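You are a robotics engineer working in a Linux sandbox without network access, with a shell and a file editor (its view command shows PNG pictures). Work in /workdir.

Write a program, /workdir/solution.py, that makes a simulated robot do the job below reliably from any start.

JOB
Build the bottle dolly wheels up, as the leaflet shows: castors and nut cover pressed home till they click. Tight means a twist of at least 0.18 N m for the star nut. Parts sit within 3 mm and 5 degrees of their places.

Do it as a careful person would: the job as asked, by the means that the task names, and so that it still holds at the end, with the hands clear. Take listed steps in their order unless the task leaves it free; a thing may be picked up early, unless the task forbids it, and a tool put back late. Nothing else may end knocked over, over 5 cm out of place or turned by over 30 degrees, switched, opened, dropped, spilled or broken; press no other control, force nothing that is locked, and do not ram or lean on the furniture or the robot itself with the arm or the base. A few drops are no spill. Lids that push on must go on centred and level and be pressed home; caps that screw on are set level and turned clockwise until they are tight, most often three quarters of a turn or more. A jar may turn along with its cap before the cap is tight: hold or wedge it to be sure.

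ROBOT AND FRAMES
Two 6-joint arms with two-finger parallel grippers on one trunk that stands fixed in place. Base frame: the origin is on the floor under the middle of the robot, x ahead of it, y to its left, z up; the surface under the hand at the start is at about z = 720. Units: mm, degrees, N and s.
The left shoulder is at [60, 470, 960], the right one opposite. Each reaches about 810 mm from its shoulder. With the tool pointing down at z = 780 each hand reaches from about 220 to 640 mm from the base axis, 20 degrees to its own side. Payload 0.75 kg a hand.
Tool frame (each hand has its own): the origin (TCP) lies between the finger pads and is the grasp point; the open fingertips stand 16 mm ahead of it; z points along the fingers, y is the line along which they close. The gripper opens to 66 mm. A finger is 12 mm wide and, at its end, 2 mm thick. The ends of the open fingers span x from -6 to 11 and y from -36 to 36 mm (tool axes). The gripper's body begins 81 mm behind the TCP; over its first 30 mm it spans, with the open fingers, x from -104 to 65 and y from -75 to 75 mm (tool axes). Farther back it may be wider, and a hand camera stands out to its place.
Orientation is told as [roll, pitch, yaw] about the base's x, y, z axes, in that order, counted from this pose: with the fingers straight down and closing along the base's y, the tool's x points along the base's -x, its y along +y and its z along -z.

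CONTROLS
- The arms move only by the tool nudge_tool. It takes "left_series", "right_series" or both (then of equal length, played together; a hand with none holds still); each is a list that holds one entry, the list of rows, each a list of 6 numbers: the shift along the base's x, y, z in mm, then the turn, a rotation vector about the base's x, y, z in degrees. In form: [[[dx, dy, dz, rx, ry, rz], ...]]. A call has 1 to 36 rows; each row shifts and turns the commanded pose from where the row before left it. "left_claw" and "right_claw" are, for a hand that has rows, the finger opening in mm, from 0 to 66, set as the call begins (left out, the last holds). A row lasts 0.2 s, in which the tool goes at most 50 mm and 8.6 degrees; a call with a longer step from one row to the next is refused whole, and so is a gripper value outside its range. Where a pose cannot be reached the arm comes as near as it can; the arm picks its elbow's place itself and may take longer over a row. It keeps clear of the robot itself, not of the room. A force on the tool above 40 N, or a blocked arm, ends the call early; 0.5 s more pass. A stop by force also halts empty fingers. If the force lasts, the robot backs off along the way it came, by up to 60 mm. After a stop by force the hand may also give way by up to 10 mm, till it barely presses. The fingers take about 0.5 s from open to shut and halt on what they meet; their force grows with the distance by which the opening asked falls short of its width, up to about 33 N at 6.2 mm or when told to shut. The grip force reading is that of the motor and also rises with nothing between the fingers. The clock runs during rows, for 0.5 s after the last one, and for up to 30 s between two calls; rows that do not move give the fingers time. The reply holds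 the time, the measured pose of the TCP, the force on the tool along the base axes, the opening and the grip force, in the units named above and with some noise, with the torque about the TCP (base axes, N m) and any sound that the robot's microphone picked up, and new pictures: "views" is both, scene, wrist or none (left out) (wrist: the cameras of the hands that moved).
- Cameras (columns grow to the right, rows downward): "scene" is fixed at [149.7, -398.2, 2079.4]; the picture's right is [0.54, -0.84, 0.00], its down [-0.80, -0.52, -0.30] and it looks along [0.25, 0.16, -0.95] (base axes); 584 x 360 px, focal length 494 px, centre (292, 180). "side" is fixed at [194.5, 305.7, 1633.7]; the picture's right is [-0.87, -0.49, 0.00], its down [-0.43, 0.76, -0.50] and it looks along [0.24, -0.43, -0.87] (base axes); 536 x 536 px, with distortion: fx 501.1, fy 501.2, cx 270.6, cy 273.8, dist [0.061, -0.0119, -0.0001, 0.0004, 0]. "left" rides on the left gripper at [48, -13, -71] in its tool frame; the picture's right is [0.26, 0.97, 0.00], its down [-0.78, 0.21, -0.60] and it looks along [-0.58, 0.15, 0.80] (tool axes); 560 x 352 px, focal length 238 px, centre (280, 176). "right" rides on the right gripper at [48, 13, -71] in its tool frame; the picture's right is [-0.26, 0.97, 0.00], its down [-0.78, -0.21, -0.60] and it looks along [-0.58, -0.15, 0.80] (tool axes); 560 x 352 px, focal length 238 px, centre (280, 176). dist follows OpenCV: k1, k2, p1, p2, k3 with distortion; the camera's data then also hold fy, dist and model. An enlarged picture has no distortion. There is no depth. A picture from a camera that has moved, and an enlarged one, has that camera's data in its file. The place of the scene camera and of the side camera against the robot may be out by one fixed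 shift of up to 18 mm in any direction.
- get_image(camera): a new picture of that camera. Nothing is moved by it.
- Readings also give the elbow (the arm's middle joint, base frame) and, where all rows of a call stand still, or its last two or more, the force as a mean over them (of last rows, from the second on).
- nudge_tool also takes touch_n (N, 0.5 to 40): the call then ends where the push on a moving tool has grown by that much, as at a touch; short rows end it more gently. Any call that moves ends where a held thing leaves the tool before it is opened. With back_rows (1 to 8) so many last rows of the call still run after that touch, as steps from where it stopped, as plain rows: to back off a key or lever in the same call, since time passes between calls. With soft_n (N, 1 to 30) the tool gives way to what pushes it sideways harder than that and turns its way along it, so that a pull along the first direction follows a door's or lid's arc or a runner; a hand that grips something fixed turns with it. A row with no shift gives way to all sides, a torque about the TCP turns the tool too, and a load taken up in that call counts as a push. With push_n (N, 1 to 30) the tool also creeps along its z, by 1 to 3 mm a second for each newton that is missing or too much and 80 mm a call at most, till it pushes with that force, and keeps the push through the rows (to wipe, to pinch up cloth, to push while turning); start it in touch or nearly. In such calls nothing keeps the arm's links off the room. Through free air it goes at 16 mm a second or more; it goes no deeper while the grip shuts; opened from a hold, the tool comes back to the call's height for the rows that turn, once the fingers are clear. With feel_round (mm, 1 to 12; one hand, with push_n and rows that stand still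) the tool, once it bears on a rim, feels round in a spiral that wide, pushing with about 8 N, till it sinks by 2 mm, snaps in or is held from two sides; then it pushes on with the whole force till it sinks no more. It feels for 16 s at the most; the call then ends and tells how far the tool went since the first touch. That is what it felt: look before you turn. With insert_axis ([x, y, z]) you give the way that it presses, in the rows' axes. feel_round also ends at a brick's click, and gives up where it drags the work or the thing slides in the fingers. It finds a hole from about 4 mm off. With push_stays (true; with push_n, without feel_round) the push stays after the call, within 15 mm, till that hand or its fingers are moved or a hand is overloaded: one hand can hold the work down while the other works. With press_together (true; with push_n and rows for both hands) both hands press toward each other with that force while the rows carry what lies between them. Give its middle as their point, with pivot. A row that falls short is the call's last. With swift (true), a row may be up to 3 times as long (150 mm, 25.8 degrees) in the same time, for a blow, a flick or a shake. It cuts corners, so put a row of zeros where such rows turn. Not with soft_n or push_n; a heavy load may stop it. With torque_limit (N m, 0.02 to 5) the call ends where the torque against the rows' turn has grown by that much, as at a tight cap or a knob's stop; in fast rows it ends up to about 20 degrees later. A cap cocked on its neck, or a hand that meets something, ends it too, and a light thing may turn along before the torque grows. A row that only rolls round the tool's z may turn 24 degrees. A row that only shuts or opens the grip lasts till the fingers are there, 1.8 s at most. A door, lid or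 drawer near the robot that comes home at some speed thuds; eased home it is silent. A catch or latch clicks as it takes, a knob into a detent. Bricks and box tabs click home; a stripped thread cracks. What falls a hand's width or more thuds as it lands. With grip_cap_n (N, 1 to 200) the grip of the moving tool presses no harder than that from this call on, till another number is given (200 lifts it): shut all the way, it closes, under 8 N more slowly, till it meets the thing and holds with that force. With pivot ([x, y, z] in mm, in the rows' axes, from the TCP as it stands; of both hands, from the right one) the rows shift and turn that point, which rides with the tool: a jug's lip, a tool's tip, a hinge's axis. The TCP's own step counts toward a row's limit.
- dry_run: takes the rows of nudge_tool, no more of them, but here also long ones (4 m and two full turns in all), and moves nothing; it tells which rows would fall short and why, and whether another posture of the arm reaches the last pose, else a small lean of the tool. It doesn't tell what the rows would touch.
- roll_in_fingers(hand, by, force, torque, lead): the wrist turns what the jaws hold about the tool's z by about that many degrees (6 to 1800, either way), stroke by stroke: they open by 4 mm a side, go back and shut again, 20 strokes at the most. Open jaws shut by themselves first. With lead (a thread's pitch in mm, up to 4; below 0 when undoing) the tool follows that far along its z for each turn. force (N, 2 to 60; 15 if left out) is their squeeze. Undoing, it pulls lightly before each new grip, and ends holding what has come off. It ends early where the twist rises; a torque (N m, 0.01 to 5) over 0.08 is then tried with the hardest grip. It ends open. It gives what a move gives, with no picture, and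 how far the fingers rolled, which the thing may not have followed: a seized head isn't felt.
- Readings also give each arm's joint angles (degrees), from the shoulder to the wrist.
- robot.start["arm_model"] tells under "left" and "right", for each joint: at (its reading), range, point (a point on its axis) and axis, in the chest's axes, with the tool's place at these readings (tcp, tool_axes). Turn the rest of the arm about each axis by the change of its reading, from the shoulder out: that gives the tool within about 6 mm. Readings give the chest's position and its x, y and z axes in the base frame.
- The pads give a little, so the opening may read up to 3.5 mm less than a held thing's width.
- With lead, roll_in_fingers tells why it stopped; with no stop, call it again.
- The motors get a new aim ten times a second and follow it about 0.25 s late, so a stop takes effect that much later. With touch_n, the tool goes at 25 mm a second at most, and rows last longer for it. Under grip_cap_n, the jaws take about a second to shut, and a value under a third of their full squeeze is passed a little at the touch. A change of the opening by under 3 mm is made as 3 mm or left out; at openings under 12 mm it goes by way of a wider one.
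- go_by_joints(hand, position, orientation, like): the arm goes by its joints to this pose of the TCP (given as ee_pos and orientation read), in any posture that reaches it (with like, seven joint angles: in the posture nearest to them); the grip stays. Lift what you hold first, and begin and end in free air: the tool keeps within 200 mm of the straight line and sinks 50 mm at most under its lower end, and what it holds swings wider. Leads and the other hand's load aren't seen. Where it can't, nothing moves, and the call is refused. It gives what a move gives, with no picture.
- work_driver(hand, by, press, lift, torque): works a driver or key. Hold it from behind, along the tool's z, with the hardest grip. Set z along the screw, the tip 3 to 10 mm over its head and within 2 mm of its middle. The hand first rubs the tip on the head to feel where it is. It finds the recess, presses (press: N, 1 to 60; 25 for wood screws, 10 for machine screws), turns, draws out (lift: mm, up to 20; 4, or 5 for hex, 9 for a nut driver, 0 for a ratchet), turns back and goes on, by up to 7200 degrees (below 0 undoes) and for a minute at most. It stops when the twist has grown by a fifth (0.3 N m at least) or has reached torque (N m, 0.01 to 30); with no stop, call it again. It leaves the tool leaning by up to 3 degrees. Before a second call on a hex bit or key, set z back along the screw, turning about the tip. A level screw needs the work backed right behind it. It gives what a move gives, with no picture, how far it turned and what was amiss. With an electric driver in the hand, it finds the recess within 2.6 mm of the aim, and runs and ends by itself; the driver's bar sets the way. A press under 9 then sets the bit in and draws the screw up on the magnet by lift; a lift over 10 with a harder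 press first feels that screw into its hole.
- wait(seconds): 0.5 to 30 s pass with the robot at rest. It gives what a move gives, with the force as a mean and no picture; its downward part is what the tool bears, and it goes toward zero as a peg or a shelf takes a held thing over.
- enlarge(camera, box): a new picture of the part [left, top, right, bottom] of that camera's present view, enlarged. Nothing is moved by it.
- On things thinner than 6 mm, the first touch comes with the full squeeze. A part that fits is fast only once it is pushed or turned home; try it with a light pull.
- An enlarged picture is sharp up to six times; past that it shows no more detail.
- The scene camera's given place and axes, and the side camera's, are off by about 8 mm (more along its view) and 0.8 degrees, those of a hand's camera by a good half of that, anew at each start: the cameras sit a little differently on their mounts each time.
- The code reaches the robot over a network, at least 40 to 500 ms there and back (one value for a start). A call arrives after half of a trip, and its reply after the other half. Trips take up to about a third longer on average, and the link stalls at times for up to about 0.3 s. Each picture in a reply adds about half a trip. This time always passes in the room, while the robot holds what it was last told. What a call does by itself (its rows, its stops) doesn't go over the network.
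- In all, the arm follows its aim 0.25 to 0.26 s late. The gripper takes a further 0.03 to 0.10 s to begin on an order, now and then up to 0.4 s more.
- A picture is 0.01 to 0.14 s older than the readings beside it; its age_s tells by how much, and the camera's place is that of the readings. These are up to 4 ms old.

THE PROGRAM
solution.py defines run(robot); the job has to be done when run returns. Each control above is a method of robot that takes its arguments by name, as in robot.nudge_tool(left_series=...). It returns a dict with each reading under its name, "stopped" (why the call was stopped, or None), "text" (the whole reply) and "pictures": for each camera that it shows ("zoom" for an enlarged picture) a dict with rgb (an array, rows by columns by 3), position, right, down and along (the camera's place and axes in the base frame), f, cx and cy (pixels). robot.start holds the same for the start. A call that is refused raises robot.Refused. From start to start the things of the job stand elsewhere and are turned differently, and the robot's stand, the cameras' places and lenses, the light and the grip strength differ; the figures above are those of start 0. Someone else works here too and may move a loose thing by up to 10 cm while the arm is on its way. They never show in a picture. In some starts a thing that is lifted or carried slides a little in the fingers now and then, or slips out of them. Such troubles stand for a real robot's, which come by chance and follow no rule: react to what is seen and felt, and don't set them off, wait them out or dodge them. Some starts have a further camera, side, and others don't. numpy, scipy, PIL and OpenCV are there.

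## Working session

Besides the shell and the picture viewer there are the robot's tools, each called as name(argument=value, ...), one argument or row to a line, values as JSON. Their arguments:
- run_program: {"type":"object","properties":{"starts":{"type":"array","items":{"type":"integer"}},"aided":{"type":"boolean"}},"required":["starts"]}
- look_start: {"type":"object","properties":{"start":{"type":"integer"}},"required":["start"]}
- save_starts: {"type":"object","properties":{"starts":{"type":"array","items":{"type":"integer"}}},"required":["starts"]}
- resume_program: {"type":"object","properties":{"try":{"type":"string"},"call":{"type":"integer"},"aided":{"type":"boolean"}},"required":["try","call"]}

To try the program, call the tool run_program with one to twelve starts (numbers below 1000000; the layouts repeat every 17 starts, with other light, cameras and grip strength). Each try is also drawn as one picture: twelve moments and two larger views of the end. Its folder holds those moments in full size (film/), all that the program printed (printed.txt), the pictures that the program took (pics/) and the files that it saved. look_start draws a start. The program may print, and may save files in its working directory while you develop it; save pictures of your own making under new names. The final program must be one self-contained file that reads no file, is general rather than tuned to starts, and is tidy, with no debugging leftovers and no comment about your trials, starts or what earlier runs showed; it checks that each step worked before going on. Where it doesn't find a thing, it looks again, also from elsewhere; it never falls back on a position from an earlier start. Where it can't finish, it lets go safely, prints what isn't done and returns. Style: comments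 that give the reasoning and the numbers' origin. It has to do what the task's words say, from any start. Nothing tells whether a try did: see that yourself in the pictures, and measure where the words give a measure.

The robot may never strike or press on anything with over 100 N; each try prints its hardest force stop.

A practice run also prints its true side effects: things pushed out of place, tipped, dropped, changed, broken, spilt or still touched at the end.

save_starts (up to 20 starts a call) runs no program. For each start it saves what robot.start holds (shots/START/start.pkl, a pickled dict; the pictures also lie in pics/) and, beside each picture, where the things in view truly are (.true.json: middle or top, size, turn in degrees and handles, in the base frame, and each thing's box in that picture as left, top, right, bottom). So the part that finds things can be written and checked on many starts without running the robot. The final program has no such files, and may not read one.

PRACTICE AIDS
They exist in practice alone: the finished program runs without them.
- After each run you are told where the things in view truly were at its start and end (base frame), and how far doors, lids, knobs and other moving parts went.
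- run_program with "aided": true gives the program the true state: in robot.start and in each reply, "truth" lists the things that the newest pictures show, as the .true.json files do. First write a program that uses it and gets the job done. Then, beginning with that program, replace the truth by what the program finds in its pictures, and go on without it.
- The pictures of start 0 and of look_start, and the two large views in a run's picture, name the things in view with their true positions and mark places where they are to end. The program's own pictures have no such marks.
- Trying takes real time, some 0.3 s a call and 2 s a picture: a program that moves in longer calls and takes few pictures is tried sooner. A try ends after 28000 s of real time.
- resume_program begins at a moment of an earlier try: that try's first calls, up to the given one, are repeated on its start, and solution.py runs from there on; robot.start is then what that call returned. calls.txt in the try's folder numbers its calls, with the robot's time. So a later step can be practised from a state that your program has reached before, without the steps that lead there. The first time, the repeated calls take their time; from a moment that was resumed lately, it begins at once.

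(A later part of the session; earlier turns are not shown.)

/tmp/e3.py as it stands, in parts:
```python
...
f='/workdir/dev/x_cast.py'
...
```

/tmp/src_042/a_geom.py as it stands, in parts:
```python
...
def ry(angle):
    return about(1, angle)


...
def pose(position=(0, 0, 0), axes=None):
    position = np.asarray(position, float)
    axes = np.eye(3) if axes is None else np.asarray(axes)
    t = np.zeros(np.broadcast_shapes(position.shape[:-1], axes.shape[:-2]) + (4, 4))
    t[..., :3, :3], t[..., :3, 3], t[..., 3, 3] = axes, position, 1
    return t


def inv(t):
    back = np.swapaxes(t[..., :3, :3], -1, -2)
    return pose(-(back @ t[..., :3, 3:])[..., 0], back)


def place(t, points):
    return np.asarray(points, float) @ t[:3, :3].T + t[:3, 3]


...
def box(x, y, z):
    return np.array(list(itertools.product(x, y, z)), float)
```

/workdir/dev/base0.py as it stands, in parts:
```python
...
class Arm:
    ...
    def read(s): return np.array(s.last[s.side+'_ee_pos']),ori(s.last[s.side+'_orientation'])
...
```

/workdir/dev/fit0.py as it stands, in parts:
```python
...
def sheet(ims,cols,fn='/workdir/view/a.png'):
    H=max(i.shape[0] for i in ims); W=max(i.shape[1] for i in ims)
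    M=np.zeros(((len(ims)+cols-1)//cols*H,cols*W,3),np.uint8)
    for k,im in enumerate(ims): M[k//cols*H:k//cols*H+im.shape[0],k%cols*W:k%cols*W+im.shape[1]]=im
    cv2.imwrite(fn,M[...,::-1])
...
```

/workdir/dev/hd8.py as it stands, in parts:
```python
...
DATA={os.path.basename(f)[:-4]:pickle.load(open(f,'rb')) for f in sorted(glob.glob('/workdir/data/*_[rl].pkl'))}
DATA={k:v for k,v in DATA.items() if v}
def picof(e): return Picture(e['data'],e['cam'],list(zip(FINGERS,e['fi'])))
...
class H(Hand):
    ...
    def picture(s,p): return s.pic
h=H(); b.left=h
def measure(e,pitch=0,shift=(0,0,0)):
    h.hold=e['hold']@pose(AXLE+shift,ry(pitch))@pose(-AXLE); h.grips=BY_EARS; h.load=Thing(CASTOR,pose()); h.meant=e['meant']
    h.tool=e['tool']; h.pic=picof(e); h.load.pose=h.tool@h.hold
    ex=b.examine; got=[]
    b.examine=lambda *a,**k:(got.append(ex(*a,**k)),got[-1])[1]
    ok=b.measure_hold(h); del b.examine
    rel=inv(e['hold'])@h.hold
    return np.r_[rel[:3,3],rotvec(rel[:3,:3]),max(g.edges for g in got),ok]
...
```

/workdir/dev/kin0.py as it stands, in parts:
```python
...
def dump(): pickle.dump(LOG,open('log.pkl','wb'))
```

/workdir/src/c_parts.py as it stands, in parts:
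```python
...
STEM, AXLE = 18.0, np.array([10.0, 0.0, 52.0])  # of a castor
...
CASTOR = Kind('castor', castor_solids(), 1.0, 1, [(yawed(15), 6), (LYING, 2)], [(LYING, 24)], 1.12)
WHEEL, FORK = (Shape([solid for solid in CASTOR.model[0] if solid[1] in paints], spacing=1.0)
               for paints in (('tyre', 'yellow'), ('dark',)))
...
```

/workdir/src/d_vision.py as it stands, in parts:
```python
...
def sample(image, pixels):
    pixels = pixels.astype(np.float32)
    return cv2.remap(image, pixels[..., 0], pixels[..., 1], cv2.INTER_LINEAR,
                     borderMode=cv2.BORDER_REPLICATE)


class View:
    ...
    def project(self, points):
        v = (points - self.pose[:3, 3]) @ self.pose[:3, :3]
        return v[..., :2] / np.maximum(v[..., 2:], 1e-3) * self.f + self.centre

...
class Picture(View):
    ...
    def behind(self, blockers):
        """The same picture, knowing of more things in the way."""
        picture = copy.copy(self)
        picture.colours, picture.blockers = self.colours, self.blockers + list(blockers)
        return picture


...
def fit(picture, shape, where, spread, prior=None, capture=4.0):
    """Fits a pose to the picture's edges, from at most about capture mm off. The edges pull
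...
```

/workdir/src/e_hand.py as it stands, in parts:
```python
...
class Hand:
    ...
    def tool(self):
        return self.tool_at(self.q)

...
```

View /workdir/view/a.png

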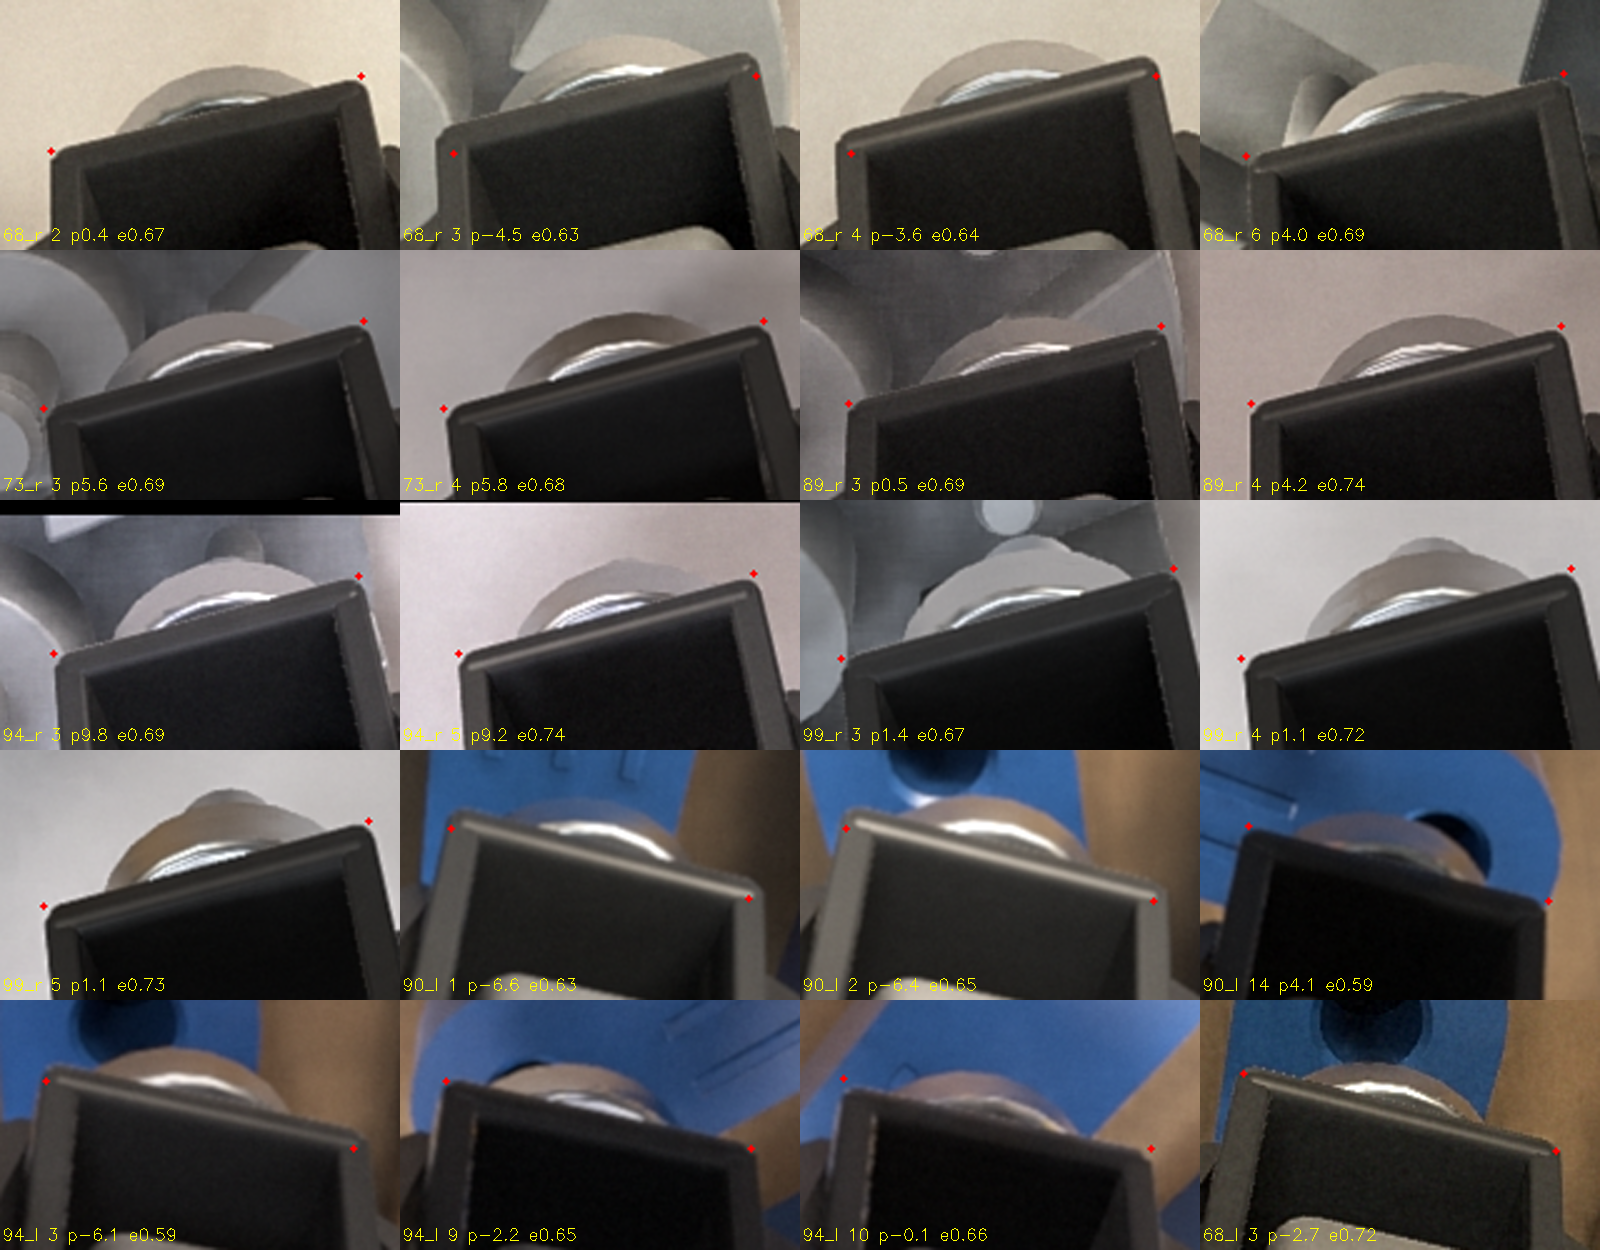

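```bash
cd /workdir && cat > dev/hd11.py <<'EOF'
__name__='x'; exec(open('/workdir/dev/hd8.py').read())
TRUE={'68_l':[0.9]*12+[-0.3]*6,'68_r':[0.3]*3+[-1.7]*9,'73_r':[-3.2]*12,'79_r':[0.2]*12,'81_l':[1.6]*18,'84_l':[-3.5]*17,'84_r':[1.1]*12,
 '89_r':[0.2]*4+[-2]*2+[-3.7]*6,'90_l':[-0.3]*6+[-1.2]*6+[-2]*5,'94_l':[0.6]*18,'94_r':[-2.2]*2+[-4.2]+[-6.1]*9,'97_r':[0.6]*12,'99_r':[-1.6]*12}
G={}
def make(wc=0.0,sc=0.15,sl=0.4,n=6,wi=0.6,zi=27.7,passes=2):
    def castor_from_behind(picture, guesses, spread):
        where = max((fit(picture.behind([(FORK, guess)]), WHEEL, guess, spread) for guess in guesses),
                    key=lambda sighting: sighting.score).pose
        turns = pose(AXLE, ry(np.arange(-30, 30, 0.2))) @ pose(-AXLE)
        for settled in (False, True)[:passes]:
            where = fit(picture, CASTOR.shape, where, spread, capture=0).pose if settled else where
            s=0
            for ys,z,w in ((np.arange(-12,12.1,1),25,[1,wc]),(np.arange(-10,10.1,1),zi,[wi,0])):
                edges = np.array([place(where @ turn, box((-12,), ys, (z,))) for turn in turns])
                log = sample(picture.log, picture.project(edges)) - np.log(0.4*picture.white+25)
                layers = np.stack([log.max(2), np.ptp(log,axis=2)],-1)
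                c=np.cumsum(layers,0)
                steps=((c[2*n:]-c[n:-n])-(c[n:-n]-c[:-2*n]))/n   # index k: between k+n and k+n+1
                s=s+(np.tanh(steps/[sl,sc])@w).mean(1)
            k=s.argmax(); far=np.abs(np.arange(len(s))-k)>15
            G['margin']=1-s[far].max()/s[k]
            where = where @ turns[n + k]
        return where
    return castor_from_behind
def run(show=False,**k):
    globals()['castor_from_behind']=make(**k)
    tot=[];M=[];bad=[]
    for name,seq in DATA.items():
        R=[];m=[]
        for e in seq: R.append(measure(e)); m.append(G['margin'])
        R=np.array(R); d=R[:,0]-TRUE[name]; tot+=list(d); M+=m
        bad+=[(name,int(j),round(float(d[j]),1)) for j in np.flatnonzero(np.abs(d)>1.3)]
        if show: print(name,'tipx',R[:,0].round(1),'\n   margin',np.round(m,2))
    tot=np.abs(tot); print(k,'rms %.2f'%np.sqrt(np.mean(tot[tot<=1.3]**2)),'margins',np.percentile(M,[1,3,10,50]).round(2),bad,flush=True)
if len(sys.argv)>1: exec(sys.argv[1])
EOF
export OMP_NUM_THREADS=1 OPENBLAS_NUM_THREADS=1; (python3 dev/hd11.py "
for wi in (0.4,0.7,1.0):
  for n in (6,10): run(wi=wi,n=n)
" > /tmp/o1 & python3 dev/hd11.py "
for wi in (0.4,0.7,1.0):
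  for n in (6,10): run(wi=wi,n=n,wc=0.7)
" > /tmp/o2; wait); cat /tmp/o1 /tmp/o2
```

```text
{'wi': 0.4, 'n': 6} rms 0.27 margins [0.02 0.07 0.18 0.39] [('68_l', 1, 3.9), ('68_l', 2, 2.3), ('68_l', 3, 2.2), ('68_l', 4, 2.3), ('68_r', 4, 6.6), ('68_r', 5, 6.6), ('81_l', 2, 3.5), ('81_l', 3, 4.6), ('84_l', 0, 5.4), ('84_l', 1, 2.5), ('84_l', 2, 2.4), ('90_l', 0, 6.2), ('90_l', 1, 5.8), ('90_l', 2, 5.6), ('90_l', 3, 5.7), ('90_l', 4, 5.9), ('94_l', 1, 6.0), ('94_l', 2, 5.2), ('94_l', 3, 3.0), ('94_l', 4, 4.7), ('94_r', 3, 8.1)]
{'wi': 0.4, 'n': 10} rms 0.27 margins [0.02 0.04 0.12 0.28] [('68_l', 1, 3.9), ('68_l', 2, 2.3), ('68_l', 3, 2.2), ('68_l', 4, 2.3), ('68_r', 3, 7.5), ('68_r', 4, 6.6), ('68_r', 5, 6.6), ('81_l', 2, 4.0), ('81_l', 3, 4.7), ('81_l', 7, 7.6), ('84_l', 0, 5.4), ('84_l', 1, 4.5), ('84_l', 2, 2.4), ('84_r', 5, 4.9), ('90_l', 0, 6.2), ('90_l', 1, 5.8), ('90_l', 2, 5.6), ('90_l', 3, 5.7), ('90_l', 4, 5.6), ('94_l', 0, 6.6), ('94_l', 1, 5.9), ('94_l', 2, 5.2), ('94_l', 3, 4.7), ('94_l', 4, 5.0), ('94_r', 3, 8.1)]
{'wi': 0.7, 'n': 6} rms 0.26 margins [0.02 0.05 0.12 0.3 ] [('68_l', 1, 3.8), ('68_l', 2, 2.3), ('68_l', 3, 2.2), ('68_l', 4, 2.3), ('68_r', 3, 7.5), ('68_r', 4, 6.3), ('68_r', 5, 6.6), ('73_r', 3, 7.1), ('81_l', 1, 6.4), ('81_l', 2, 3.4), ('81_l', 3, 4.6), ('84_l', 0, 5.4), ('84_l', 1, 2.5), ('84_l', 2, 2.4), ('84_r', 5, 4.3), ('90_l', 0, 6.2), ('90_l', 1, 5.8), ('90_l', 2, 4.3), ('90_l', 3, 3.5), ('90_l', 4, 4.0), ('94_l', 0, 6.6), ('94_l', 1, 5.9), ('94_l', 2, 4.8), ('94_l', 3, 2.9), ('94_l', 4, 3.3), ('94_r', 3, 8.1), ('97_r', 5, 4.3)]
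{'wi': 0.7, 'n': 10} rms 0.27 margins [0.01 0.03 0.08 0.21] [('68_l', 1, 3.8), ('68_l', 2, 2.3), ('68_l', 3, 2.2), ('68_l', 4, 2.3), ('68_r', 3, 7.5), ('68_r', 4, 6.6), ('68_r', 5, 6.6), ('73_r', 3, 7.1), ('73_r', 8, 6.6), ('81_l', 1, 6.4), ('81_l', 2, 4.0), ('81_l', 3, 4.6), ('81_l', 7, 7.1), ('81_l', 8, 6.7), ('84_l', 0, 5.4), ('84_l', 1, 4.3), ('84_l', 2, 2.4), ('84_l', 3, 4.4), ('84_r', 3, 6.4), ('84_r', 4, 4.0), ('84_r', 5, 4.9), ('89_r', 4, 5.5), ('90_l', 0, 6.2), ('90_l', 1, 5.7), ('90_l', 2, 4.3), ('90_l', 3, 5.6), ('90_l', 4, 4.0), ('90_l', 7, 7.7), ('90_l', 12, 9.9), ('94_l', 0, 6.6), ('94_l', 1, 5.7), ('94_l', 2, 4.8), ('94_l', 3, 3.0), ('94_l', 4, 4.7), ('94_r', 3, 8.1), ('97_r', 5, 4.4), ('97_r', 6, 6.8), ('97_r', 9, 7.5), ('99_r', 0, 9.6), ('99_r', 3, 9.8)]
{'wi': 1.0, 'n': 6} rms 0.27 margins [0.   0.01 0.03 0.14] [('68_l', 1, 2.8), ('68_l', 2, 2.2), ('68_l', 3, 2.2), ('68_l', 4, 2.3), ('68_r', 3, 7.5), ('68_r', 4, 6.2), ('68_r', 5, 6.5), ('68_r', 7, -4.2), ('68_r', 9, -4.2), ('73_r', 3, 7.1), ('73_r', 8, 6.0), ('79_r', 4, -2.5), ('81_l', 1, 6.4), ('81_l', 2, 3.4), ('81_l', 3, 4.6), ('81_l', 7, 7.0), ('84_l', 0, 5.4), ('84_l', 1, 2.6), ('84_l', 2, 2.4), ('84_r', 3, 6.4), ('84_r', 4, -3.6), ('84_r', 5, 3.1), ('84_r', 6, -2.8), ('84_r', 7, -3.4), ('89_r', 4, 5.5), ('89_r', 5, 5.9), ('90_l', 0, 6.2), ('90_l', 1, 5.7), ('90_l', 2, 4.3), ('90_l', 3, 3.5), ('90_l', 4, 4.0), ('90_l', 7, 7.6), ('90_l', 12, 7.6), ('94_l', 0, 6.6), ('94_l', 1, 5.7), ('94_l', 2, 3.0), ('94_l', 3, 2.9), ('94_l', 4, 3.3), ('94_r', 3, 8.1), ('94_r', 5, 5.9), ('97_r', 4, -3.1), ('97_r', 5, -3.1), ('97_r', 6, -2.6), ('97_r', 7, -3.3)]
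{'wi': 1.0, 'n': 10} rms 0.29 margins [0.01 0.01 0.02 0.13] [('68_l', 1, 2.9), ('68_l', 2, 2.3), ('68_l', 3, 2.2), ('68_l', 4, 2.3), ('68_r', 3, 7.5), ('68_r', 4, 6.3), ('68_r', 5, 6.5), ('68_r', 6, 7.6), ('68_r', 7, -4.2), ('68_r', 8, -4.1), ('68_r', 9, -4.2), ('68_r', 10, -4.1), ('73_r', 3, 7.1), ('73_r', 8, 6.1), ('73_r', 9, 8.6), ('81_l', 0, 6.6), ('81_l', 1, 6.4), ('81_l', 2, 3.5), ('81_l', 3, 4.6), ('81_l', 6, -3.2), ('81_l', 7, 7.0), ('81_l', 8, 6.1), ('81_l', 9, 6.9), ('84_l', 0, 5.4), ('84_l', 1, 2.5), ('84_l', 2, 2.4), ('84_l', 3, 4.4), ('84_r', 3, 6.4), ('84_r', 4, 3.8), ('84_r', 5, 4.5), ('84_r', 6, -2.8), ('84_r', 7, -3.4), ('84_r', 9, 6.9), ('89_r', 3, 6.4), ('89_r', 4, 5.5), ('89_r', 5, 5.9), ('89_r', 7, -4.7), ('89_r', 8, -4.6), ('89_r', 9, -5.5), ('89_r', 10, -4.5), ('90_l', 0, 6.2), ('90_l', 1, 5.7), ('90_l', 2, 3.3), ('90_l', 3, 3.5), ('90_l', 4, 4.0), ('90_l', 6, -3.6), ('90_l', 7, 7.7), ('90_l', 8, 7.7), ('90_l', 12, 9.4), ('90_l', 13, 7.3), ('90_l', 15, 7.6), ('90_l', 16, 6.9), ('94_l', 0, 6.6), ('94_l', 1, 3.8), ('94_l', 2, 3.0), ('94_l', 3, 2.9), ('94_l', 4, 3.3), ('94_l', 7, 7.4), ('94_r', 3, 8.1), ('94_r', 4, 5.7), ('94_r', 5, 5.9), ('94_r', 7, -5.0), ('94_r', 8, -4.9), ('94_r', 9, -4.6), ('97_r', 4, -3.1), ('97_r', 5, 4.4), ('97_r', 6, 6.8), ('97_r', 7, -3.3), ('97_r', 8, 7.9), ('97_r', 9, 7.2), ('99_r', 0, 9.6), ('99_r', 3, 9.8), ('99_r', 9, 8.1)]
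{'wi': 0.4, 'n': 6, 'wc': 0.7} rms 0.27 margins [0.01 0.05 0.14 0.41] [('68_l', 1, 3.9), ('68_l', 2, 2.3), ('68_l', 3, 2.2), ('68_l', 4, 2.4), ('68_r', 3, 7.5), ('68_r', 4, 6.6), ('68_r', 5, 6.6), ('73_r', 3, 7.2), ('81_l', 2, 3.4), ('84_l', 1, 2.5), ('90_l', 0, 6.2), ('90_l', 1, 5.8), ('90_l', 2, 5.6), ('90_l', 3, 5.7), ('94_l', 1, 5.9), ('94_l', 2, 5.2), ('94_l', 3, 4.7), ('94_r', 3, 8.1), ('94_r', 5, 5.9)]
{'wi': 0.4, 'n': 10, 'wc': 0.7} rms 0.26 margins [0.03 0.05 0.1  0.34] [('68_l', 1, 3.8), ('68_l', 2, 2.3), ('68_l', 3, 2.2), ('68_l', 4, 2.3), ('68_r', 3, 7.5), ('68_r', 4, 6.6), ('68_r', 5, 6.6), ('68_r', 6, 7.6), ('73_r', 3, 7.2), ('73_r', 4, 5.1), ('79_r', 3, 5.6), ('81_l', 2, 3.5), ('84_l', 1, 4.3), ('84_r', 5, 4.7), ('89_r', 3, 6.4), ('89_r', 4, 5.5), ('89_r', 5, 5.9), ('90_l', 0, 6.2), ('90_l', 1, 5.8), ('90_l', 2, 5.6), ('90_l', 3, 5.7), ('90_l', 4, 5.6), ('94_l', 1, 5.9), ('94_l', 2, 5.2), ('94_l', 3, 4.7), ('94_r', 3, 8.1), ('94_r', 4, 5.7), ('94_r', 5, 5.9), ('99_r', 3, 9.8), ('99_r', 4, 10.2), ('99_r', 5, 7.9)]
{'wi': 0.7, 'n': 6, 'wc': 0.7} rms 0.27 margins [0.02 0.03 0.09 0.3 ] [('68_l', 1, 3.8), ('68_l', 2, 2.3), ('68_l', 3, 2.2), ('68_l', 4, 2.3), ('68_r', 1, -3.6), ('68_r', 3, 7.5), ('68_r', 4, 6.6), ('68_r', 5, 6.6), ('68_r', 6, 7.6), ('73_r', 3, 7.2), ('79_r', 3, 3.9), ('81_l', 2, 3.4), ('84_l', 1, 2.6), ('84_l', 2, 2.4), ('84_r', 5, 4.3), ('89_r', 4, 5.5), ('89_r', 5, 5.9), ('90_l', 0, 6.2), ('90_l', 1, 5.8), ('90_l', 2, 5.6), ('90_l', 3, 5.7), ('94_l', 1, 5.9), ('94_l', 2, 5.2), ('94_l', 3, 3.1), ('94_r', 3, 8.1), ('94_r', 4, 5.7), ('94_r', 5, 5.9), ('97_r', 5, 4.3), ('99_r', 3, 9.8), ('99_r', 5, 7.9)]
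{'wi': 0.7, 'n': 10, 'wc': 0.7} rms 0.28 margins [0.   0.01 0.07 0.27] [('68_l', 1, 2.8), ('68_l', 2, 2.3), ('68_l', 3, 2.2), ('68_l', 4, 2.3), ('68_r', 3, 7.5), ('68_r', 4, 6.6), ('68_r', 5, 6.6), ('68_r', 6, 7.6), ('68_r', 7, -4.2), ('68_r', 10, -4.1), ('73_r', 2, 7.2), ('73_r', 3, 7.2), ('73_r', 4, 5.1), ('73_r', 8, 6.6), ('79_r', 3, 3.9), ('81_l', 2, 3.5), ('84_l', 1, 2.5), ('84_l', 2, 2.4), ('84_r', 3, 6.4), ('84_r', 5, 4.9), ('84_r', 9, 7.0), ('89_r', 3, 6.4), ('89_r', 4, 5.5), ('89_r', 5, 5.9), ('90_l', 0, 6.2), ('90_l', 1, 5.8), ('90_l', 2, 5.6), ('90_l', 3, 5.7), ('90_l', 4, 4.0), ('94_l', 1, 5.7), ('94_l', 2, 5.2), ('94_l', 3, 4.7), ('94_l', 4, 4.7), ('94_r', 3, 8.1), ('94_r', 4, 5.7), ('94_r', 5, 5.9), ('94_r', 6, 6.0), ('97_r', 3, 6.6), ('97_r', 8, 8.1), ('97_r', 9, 7.6), ('99_r', 3, 9.8), ('99_r', 4, 10.1), ('99_r', 5, 7.9)]
{'wi': 1.0, 'n': 6, 'wc': 0.7} rms 0.30 margins [0.   0.   0.03 0.16] [('68_l', 1, 2.8), ('68_l', 2, 2.3), ('68_l', 3, 2.2), ('68_l', 4, 2.3), ('68_r', 1, -3.6), ('68_r', 2, -3.6), ('68_r', 3, 7.5), ('68_r', 4, 6.3), ('68_r', 5, 6.6), ('68_r', 6, -3.9), ('68_r', 7, -4.2), ('68_r', 8, -4.1), ('68_r', 9, -4.2), ('68_r', 10, -4.1), ('68_r', 11, -4.0), ('73_r', 2, 7.2), ('73_r', 3, 7.2), ('73_r', 4, 5.1), ('73_r', 8, 6.0), ('79_r', 3, 3.9), ('79_r', 4, -2.5), ('79_r', 7, -2.1), ('79_r', 8, 5.8), ('81_l', 2, 3.4), ('84_l', 0, 5.4), ('84_l', 1, 2.6), ('84_l', 2, 2.4), ('84_r', 3, 6.4), ('84_r', 4, 3.3), ('84_r', 5, 4.3), ('84_r', 7, -3.3), ('89_r', 3, 6.4), ('89_r', 4, 5.5), ('89_r', 5, 5.9), ('89_r', 7, -4.6), ('89_r', 8, -4.6), ('89_r', 9, -5.4), ('90_l', 0, 6.2), ('90_l', 1, 5.8), ('90_l', 2, 5.6), ('90_l', 3, 5.6), ('90_l', 4, 4.0), ('94_l', 1, 5.6), ('94_l', 2, 4.8), ('94_l', 3, 3.0), ('94_l', 4, 3.3), ('94_r', 1, -3.9), ('94_r', 3, 8.1),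 ('94_r', 4, 5.7), ('94_r', 5, 5.9), ('94_r', 6, 5.8), ('94_r', 8, -4.9), ('97_r', 1, -3.0), ('97_r', 2, -3.0), ('97_r', 3, -2.8), ('97_r', 4, -3.1), ('97_r', 5, -3.1), ('97_r', 6, -2.6), ('97_r', 7, -3.3), ('97_r', 8, -3.0), ('97_r', 9, -2.5), ('97_r', 10, -3.0), ('99_r', 3, 9.8), ('99_r', 5, 7.9)]
{'wi': 1.0, 'n': 10, 'wc': 0.7} rms 0.29 margins [0.   0.02 0.04 0.16] [('68_l', 1, 2.9), ('68_l', 2, 2.3), ('68_l', 3, 2.2), ('68_l', 4, 2.3), ('68_r', 1, -3.6), ('68_r', 2, -3.5), ('68_r', 3, 7.5), ('68_r', 4, 6.6), ('68_r', 5, 6.6), ('68_r', 6, 7.6), ('68_r', 7, -4.2), ('68_r', 8, -4.1), ('68_r', 9, -4.2), ('68_r', 10, -4.1), ('68_r', 11, -4.0), ('73_r', 2, 7.2), ('73_r', 3, 7.2), ('73_r', 4, 5.1), ('73_r', 5, 5.2), ('73_r', 6, -4.1), ('73_r', 7, -3.6), ('73_r', 8, 6.1), ('73_r', 9, 8.6), ('73_r', 11, 7.8), ('79_r', 3, 3.8), ('81_l', 2, 3.5), ('84_l', 1, 2.5), ('84_l', 2, 2.4), ('84_r', 3, 6.4), ('84_r', 4, 3.2), ('84_r', 5, 4.5), ('84_r', 9, 6.9), ('89_r', 3, 6.4), ('89_r', 4, 5.5), ('89_r', 5, 5.9), ('89_r', 7, -4.7), ('89_r', 8, -4.7), ('89_r', 9, -5.4), ('89_r', 10, -4.2), ('90_l', 0, 6.2), ('90_l', 1, 5.7), ('90_l', 2, 4.3), ('90_l', 3, 5.6), ('90_l', 4, 4.0), ('90_l', 15, -4.2), ('94_l', 1, 3.8), ('94_l', 2, 4.8), ('94_l', 3, 3.0), ('94_l', 4, 4.7), ('94_l', 5, 5.9), ('94_r', 1, -3.9), ('94_r', 2, -4.4), ('94_r', 3, 8.1), ('94_r', 4, 5.7), ('94_r', 5, 5.9), ('94_r', 6, 6.0), ('94_r', 7, -5.0), ('94_r', 8, -4.9), ('94_r', 9, -4.2), ('97_r', 3, 6.6), ('97_r', 4, -3.1), ('97_r', 5, 4.4), ('97_r', 6, 6.8), ('97_r', 7, -3.3), ('97_r', 8, 7.9), ('97_r', 9, 7.2), ('99_r', 0, 9.6), ('99_r', 3, 9.8), ('99_r', 4, 6.6), ('99_r', 5, 7.9), ('99_r', 9, 8.1)]
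```

```bash
cd /workdir && cat > dev/hd13.py <<'EOF'
__name__='x'; exec(open('/workdir/dev/hd11.py').read().split('G={}')[0])
# rectified patches round the true outline, for quick trials
P=[]
turns = pose(AXLE, ry(np.arange(-20, 20.01, 0.2))) @ pose(-AXLE)
ys=np.arange(-15,15.1,0.5)
for name,seq in DATA.items():
    R=[];H_=[]
    for e in seq: R.append(measure(e)); H_.append(h.hold)
    R=np.array(R); good=np.abs(R[:,0]-TRUE[name])<0.8
    for j,e in enumerate(seq):
        c=[i for i in range(len(seq)) if good[i] and TRUE[name][i]==TRUE[name][j]]
        i=min(c,key=lambda i:abs(i-j)+0.1*(i<j)); p=picof(e)
        T=e['tool']@H_[i]
        edges=np.array([place(T@t,box((-12,),ys,(25,))) for t in turns])
        P.append((name,j,sample(p.smooth,p.project(edges)),p.white))
pickle.dump(P,open('/workdir/data/patches.pk','wb'))
ims=[cv2.resize(np.clip(p[2][50:150][::-1]*1.3,0,255).astype(np.uint8),(76,100)) for p in P]
for im in ims: im[50,:3]=im[50,-3:]=(255,0,0)
sheet(ims,21)
EOF
python3 dev/hd13.py
```

```text
(no output)
```

View /workdir/view/a.png

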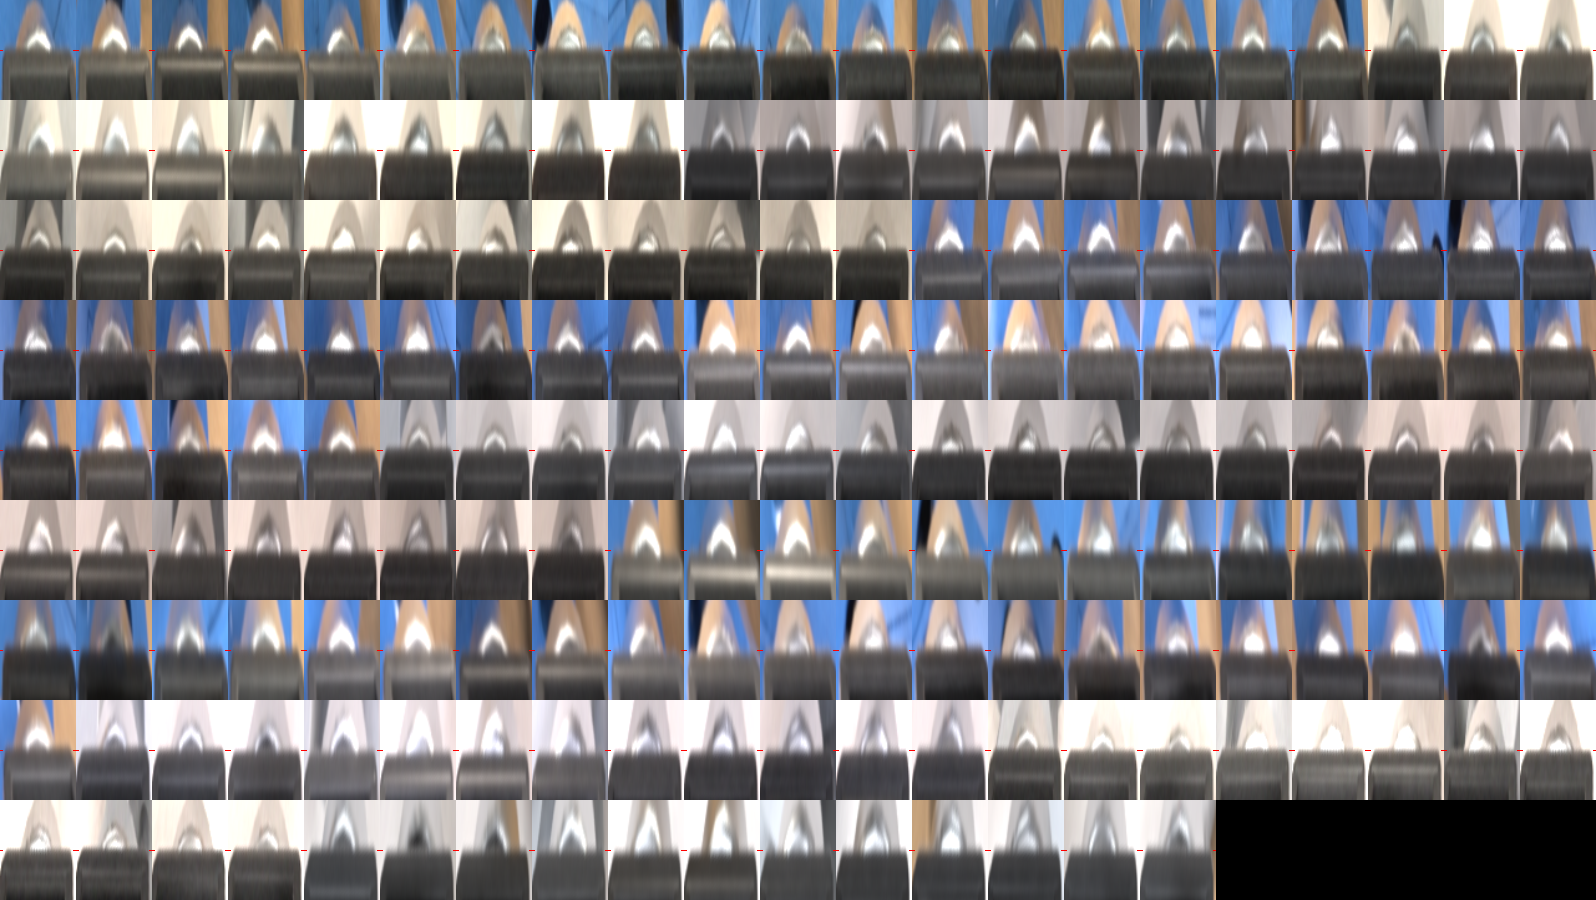

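```bash
cd /workdir && cat > dev/hd14.py <<'EOF'
import pickle,numpy as np
P=pickle.load(open('/workdir/data/patches.pk','rb'))
ys=np.arange(-15,15.1,0.5)
def test(f,name,n=10):
    E=[];M=[]
    for nm,j,p,w in P:
        v=f(p)
        s=np.convolve(v,[1]*n+[0]+[-1]*n,'same'); s[:n]=s[-n:]=-9
        k=s.argmax(); far=np.abs(np.arange(len(s))-k)>15
        E.append((k-100)*0.2); M.append(1-s[far].max()/s[k])
    E=np.array(E); print(name,n,'median %.2f sd %.2f range %.1f %.1f'%(np.median(E),E.std(),E.min(),E.max()),'margins',np.percentile(M,[0,3,10,50]).round(2))
for Y in (9,10):
  c=np.abs(ys)<=Y
  for n in (6,10,16):
    test(lambda p:np.log(np.log(p[:,c]+17).std(1).mean(1)+0.03),'logstd %d'%Y,n)
    test(lambda p:np.log(np.abs(np.diff(np.log(p[:,c][:,::2]+17),axis=1)).mean((1,2))+0.01),'logdiff %d'%Y,n)
    test(lambda p:np.log(np.abs(np.diff(p[:,c][:,::2],2,axis=1)).mean((1,2))+2),'lin diff2 %d'%Y,n)
    test(lambda p:np.log(np.abs(np.diff(p[:,c][:,::2],axis=1)).mean((1,2))+2),'lin diff %d'%Y,n)
EOF
python3 dev/hd14.py
```

```text
logstd 9 6 median -0.80 sd 0.43 range -2.4 0.0 margins [0.37 0.48 0.63 0.8 ]
logdiff 9 6 median -0.80 sd 0.47 range -2.2 0.2 margins [0.43 0.6  0.65 0.78]
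lin diff2 9 6 median -0.80 sd 0.44 range -2.0 0.4 margins [0.59 0.67 0.7  0.81]
lin diff 9 6 median -0.60 sd 0.43 range -2.0 0.4 margins [0.65 0.77 0.81 0.88]
logstd 9 10 median -0.80 sd 0.43 range -2.4 0.2 margins [0.36 0.53 0.62 0.81]
logdiff 9 10 median -0.80 sd 0.46 range -2.0 0.2 margins [0.44 0.62 0.69 0.83]
lin diff2 9 10 median -0.80 sd 0.43 range -2.0 0.2 margins [0.6  0.68 0.74 0.85]
lin diff 9 10 median -0.60 sd 0.42 range -2.0 0.4 margins [0.65 0.77 0.83 0.9 ]
logstd 9 16 median -0.80 sd 0.44 range -2.4 0.2 margins [0.27 0.47 0.61 0.81]
logdiff 9 16 median -0.80 sd 0.46 range -2.2 0.2 margins [0.48 0.59 0.68 0.85]
lin diff2 9 16 median -0.80 sd 0.45 range -2.2 0.2 margins [0.51 0.69 0.76 0.87]
lin diff 9 16 median -0.80 sd 0.42 range -2.0 0.4 margins [0.58 0.76 0.79 0.88]
logstd 10 6 median -0.80 sd 0.43 range -2.4 0.0 margins [0.25 0.45 0.61 0.81]
logdiff 10 6 median -0.80 sd 0.47 range -2.2 0.2 margins [0.51 0.58 0.68 0.8 ]
lin diff2 10 6 median -0.80 sd 0.44 range -2.0 0.4 margins [0.66 0.69 0.74 0.83]
lin diff 10 6 median -0.60 sd 0.42 range -2.0 0.4 margins [0.67 0.79 0.82 0.89]
logstd 10 10 median -0.80 sd 0.44 range -2.4 0.2 margins [0.37 0.51 0.64 0.82]
logdiff 10 10 median -0.80 sd 0.46 range -2.0 0.2 margins [0.45 0.63 0.71 0.85]
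lin diff2 10 10 median -0.80 sd 0.43 range -2.0 0.2 margins [0.61 0.72 0.77 0.87]
lin diff 10 10 median -0.60 sd 0.41 range -1.8 0.4 margins [0.66 0.78 0.84 0.91]
logstd 10 16 median -0.70 sd 0.44 range -2.4 0.2 margins [0.28 0.51 0.62 0.82]
logdiff 10 16 median -0.80 sd 0.45 range -2.2 0.4 margins [0.41 0.62 0.7  0.85]
lin diff2 10 16 median -0.80 sd 0.44 range -2.0 0.2 margins [0.52 0.7  0.77 0.87]
lin diff 10 16 median -0.70 sd 0.41 range -2.0 0.4 margins [0.6  0.76 0.8  0.89]
```

```bash
cd /workdir && cat > dev/hd11.py <<'EOF'
__name__='x'; exec(open('/workdir/dev/hd8.py').read())
TRUE={'68_l':[0.9]*12+[-0.3]*6,'68_r':[0.3]*3+[-1.7]*9,'73_r':[-3.2]*12,'79_r':[0.2]*12,'81_l':[1.6]*18,'84_l':[-3.5]*17,'84_r':[1.1]*12,
 '89_r':[0.2]*4+[-2]*2+[-3.7]*6,'90_l':[-0.3]*6+[-1.2]*6+[-2]*5,'94_l':[0.6]*18,'94_r':[-2.2]*2+[-4.2]+[-6.1]*9,'97_r':[0.6]*12,'99_r':[-1.6]*12}
G={}
def make(z=25,passes=2,floor=2):
    def castor_from_behind(picture, guesses, spread):
        where = max((fit(picture.behind([(FORK, guess)]), WHEEL, guess, spread) for guess in guesses),
                    key=lambda sighting: sighting.score).pose
        turns = pose(AXLE, ry(np.arange(-30, 30, 0.2))) @ pose(-AXLE)
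        for settled in (False, True)[:passes]:
            where = fit(picture, CASTOR.shape, where, spread, capture=0).pose if settled else where
            lines = np.array([place(where @ turn, box((-12,), range(-10, 11), (z,))) for turn in turns])
            uneven = np.log(np.abs(np.diff(sample(picture.smooth, picture.project(lines)), axis=1)).mean((1, 2)) + floor)
            where = where @ turns[10 + np.convolve(uneven, [1] * 10 + [0] + [-1] * 10, 'valid').argmax()]
        G['pre']=(inv(h.tool@h.hold)@where)[0,3]
        return where
    return castor_from_behind
def run(show=False,**k):
    globals()['castor_from_behind']=make(**k)
    tot=[];M=[];bad=[]
    for name,seq in DATA.items():
        R=[];m=[]
        for e in seq: R.append(measure(e)); m.append(G['pre'])
        R=np.array(R); d=R[:,0]-TRUE[name]; tot+=list(d); M+=list(np.array(m)-TRUE[name])
        bad+=[(name,int(j),round(float(d[j]),1)) for j in np.flatnonzero(np.abs(d)>1.3)]
        if show: print(name,'tipx',R[:,0].round(1),'\n     pre ',np.round(m,1))
    tot=np.array(tot); print(k,'mean %.2f sd %.2f'%(tot.mean(),tot.std()),'pre mean %.2f sd %.2f'%(np.mean(M),np.std(M)),bad[:8],flush=True)
if len(sys.argv)>1: exec(sys.argv[1])
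EOF
export OMP_NUM_THREADS=1 OPENBLAS_NUM_THREADS=1; (python3 dev/hd11.py "run(show=True,z=25.3)" > /tmp/o1 & python3 dev/hd11.py "run(); run(z=25.3,passes=1); run(z=25.2,floor=5)" > /tmp/o2; wait); cat /tmp/o1 /tmp/o2
```

```text
68_l tipx [ 1.2  0.9  0.8  0.7  0.8  0.8  0.9  1.3  1.6  1.6  0.7  1.  -0.7 -0.3 -0.1 -0.3 -0.3 -0.4] 
     pre  [ 1.2  1.1  1.2  0.9  1.1  1.5  1.1  0.9  1.2  1.4  1.2  1.3 -0.5 -0.7 -0.2 -0.3 -0.3 -0.4]
68_r tipx [ 0.5  0.2  0.3 -1.8 -1.8 -1.8 -1.8 -1.7 -1.7 -1.4 -1.8 -1.7] 
     pre  [ 0.3  0.4  0.5 -1.6 -1.6 -1.3 -1.3 -1.4 -1.6 -1.6 -1.6 -1.7]
73_r tipx [-3.1 -2.9 -3.1 -3.1 -3.3 -3.4 -3.6 -3.2 -3.1 -3.3 -3.2 -3.2] 
     pre  [-3.3 -2.9 -3.1 -3.1 -2.8 -2.7 -2.9 -2.8 -2.9 -2.8 -3.  -3. ]
79_r tipx [ 0.5  0.1  0.   0.3  0.2  0.2 -0.   0.1  0.2  0.5  0.1  0.5] 
     pre  [0.3 0.4 0.6 0.3 0.4 0.6 0.5 0.5 0.6 0.3 0.5 0.4]
81_l tipx [1.6 1.5 1.5 1.5 1.5 1.5 1.7 1.7 1.7 1.8 1.4 1.5 1.6 1.7 1.6 1.5 1.6 1.6] 
     pre  [1.7 1.7 1.5 1.7 1.9 2.  1.8 1.7 1.9 1.9 1.8 1.7 1.7 1.6 1.8 1.7 1.9 1.8]
84_l tipx [-3.6 -3.7 -3.8 -3.7 -3.5 -3.2 -3.  -3.  -2.8 -4.2 -3.6 -3.4 -2.9 -3.3 -3.5 -3.6 -3.4] 
     pre  [-3.1 -3.3 -3.4 -3.1 -3.1 -3.  -3.2 -3.2 -3.2 -3.2 -3.2 -3.2 -3.3 -3.3 -3.4 -3.1 -3.1]
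84_r tipx [1.2 1.2 1.1 1.2 0.9 1.2 0.9 1.  1.2 1.2 1.  1.3] 
     pre  [1.  1.2 1.3 1.2 1.1 1.3 1.3 1.4 1.2 1.1 1.2 0.9]
89_r tipx [ 0.5  0.1  0.1  0.1 -2.  -2.  -3.9 -3.7 -3.6 -3.6 -3.6 -3.6] 
     pre  [-0.   0.5  0.5  0.4 -1.8 -1.6 -3.4 -3.3 -3.5 -3.6 -3.4 -3.8]
90_l tipx [-0.1 -0.5 -0.5 -0.2 -0.6 -0.2 -1.3 -1.3 -1.  -1.1 -1.1 -1.  -1.9 -2.  -2.7 -2.2 -2. ] 
     pre  [ 0.6  0.4  0.3  0.5  0.5  0.6 -1.  -1.1 -1.1 -0.7 -0.9 -1.  -2.2 -2.5 -2.5 -2.  -2.1]
94_l tipx [ 0.9  0.5  0.4  0.4  0.4  0.1  0.5  1.2  1.2  1.6 -0.3  0.7  1.5  1.5  1.5  0.4  1.   1.3] 
     pre  [1.1 1.  1.  1.  0.9 1.2 1.3 1.  1.  1.4 1.1 1.2 1.1 1.2 1.4 1.2 1.4 1.3]
94_r tipx [-1.9 -2.3 -4.2 -6.2 -6.2 -6.  -6.3 -6.1 -6.1 -6.1 -6.1 -6. ] 
     pre  [-2.5 -2.2 -3.8 -5.7 -5.7 -5.3 -5.6 -5.8 -5.9 -5.9 -5.9 -6.2]
97_r tipx [0.8 0.6 0.7 0.7 0.5 0.6 0.5 0.5 0.7 0.8 0.6 0.7] 
     pre  [0.6 0.8 0.5 0.7 0.7 0.8 0.8 0.7 0.7 0.8 0.6 0.5]
99_r tipx [-1.5 -1.4 -1.5 -1.6 -1.6 -1.5 -1.7 -1.7 -1.6 -1.5 -1.7 -1.5] 
     pre  [-1.9 -1.6 -1.3 -1.3 -1.  -1.  -1.  -1.3 -1.6 -1.7 -1.5 -1.9]
{'z': 25.3} mean 0.04 sd 0.26 pre mean 0.23 sd 0.25 []
{} mean 0.04 sd 0.26 pre mean 0.60 sd 0.26 []
{'z': 25.3, 'passes': 1} mean 0.03 sd 0.25 pre mean 0.37 sd 0.26 []
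{'z': 25.2, 'floor': 5} mean 0.04 sd 0.26 pre mean 0.26 sd 0.25 []
```

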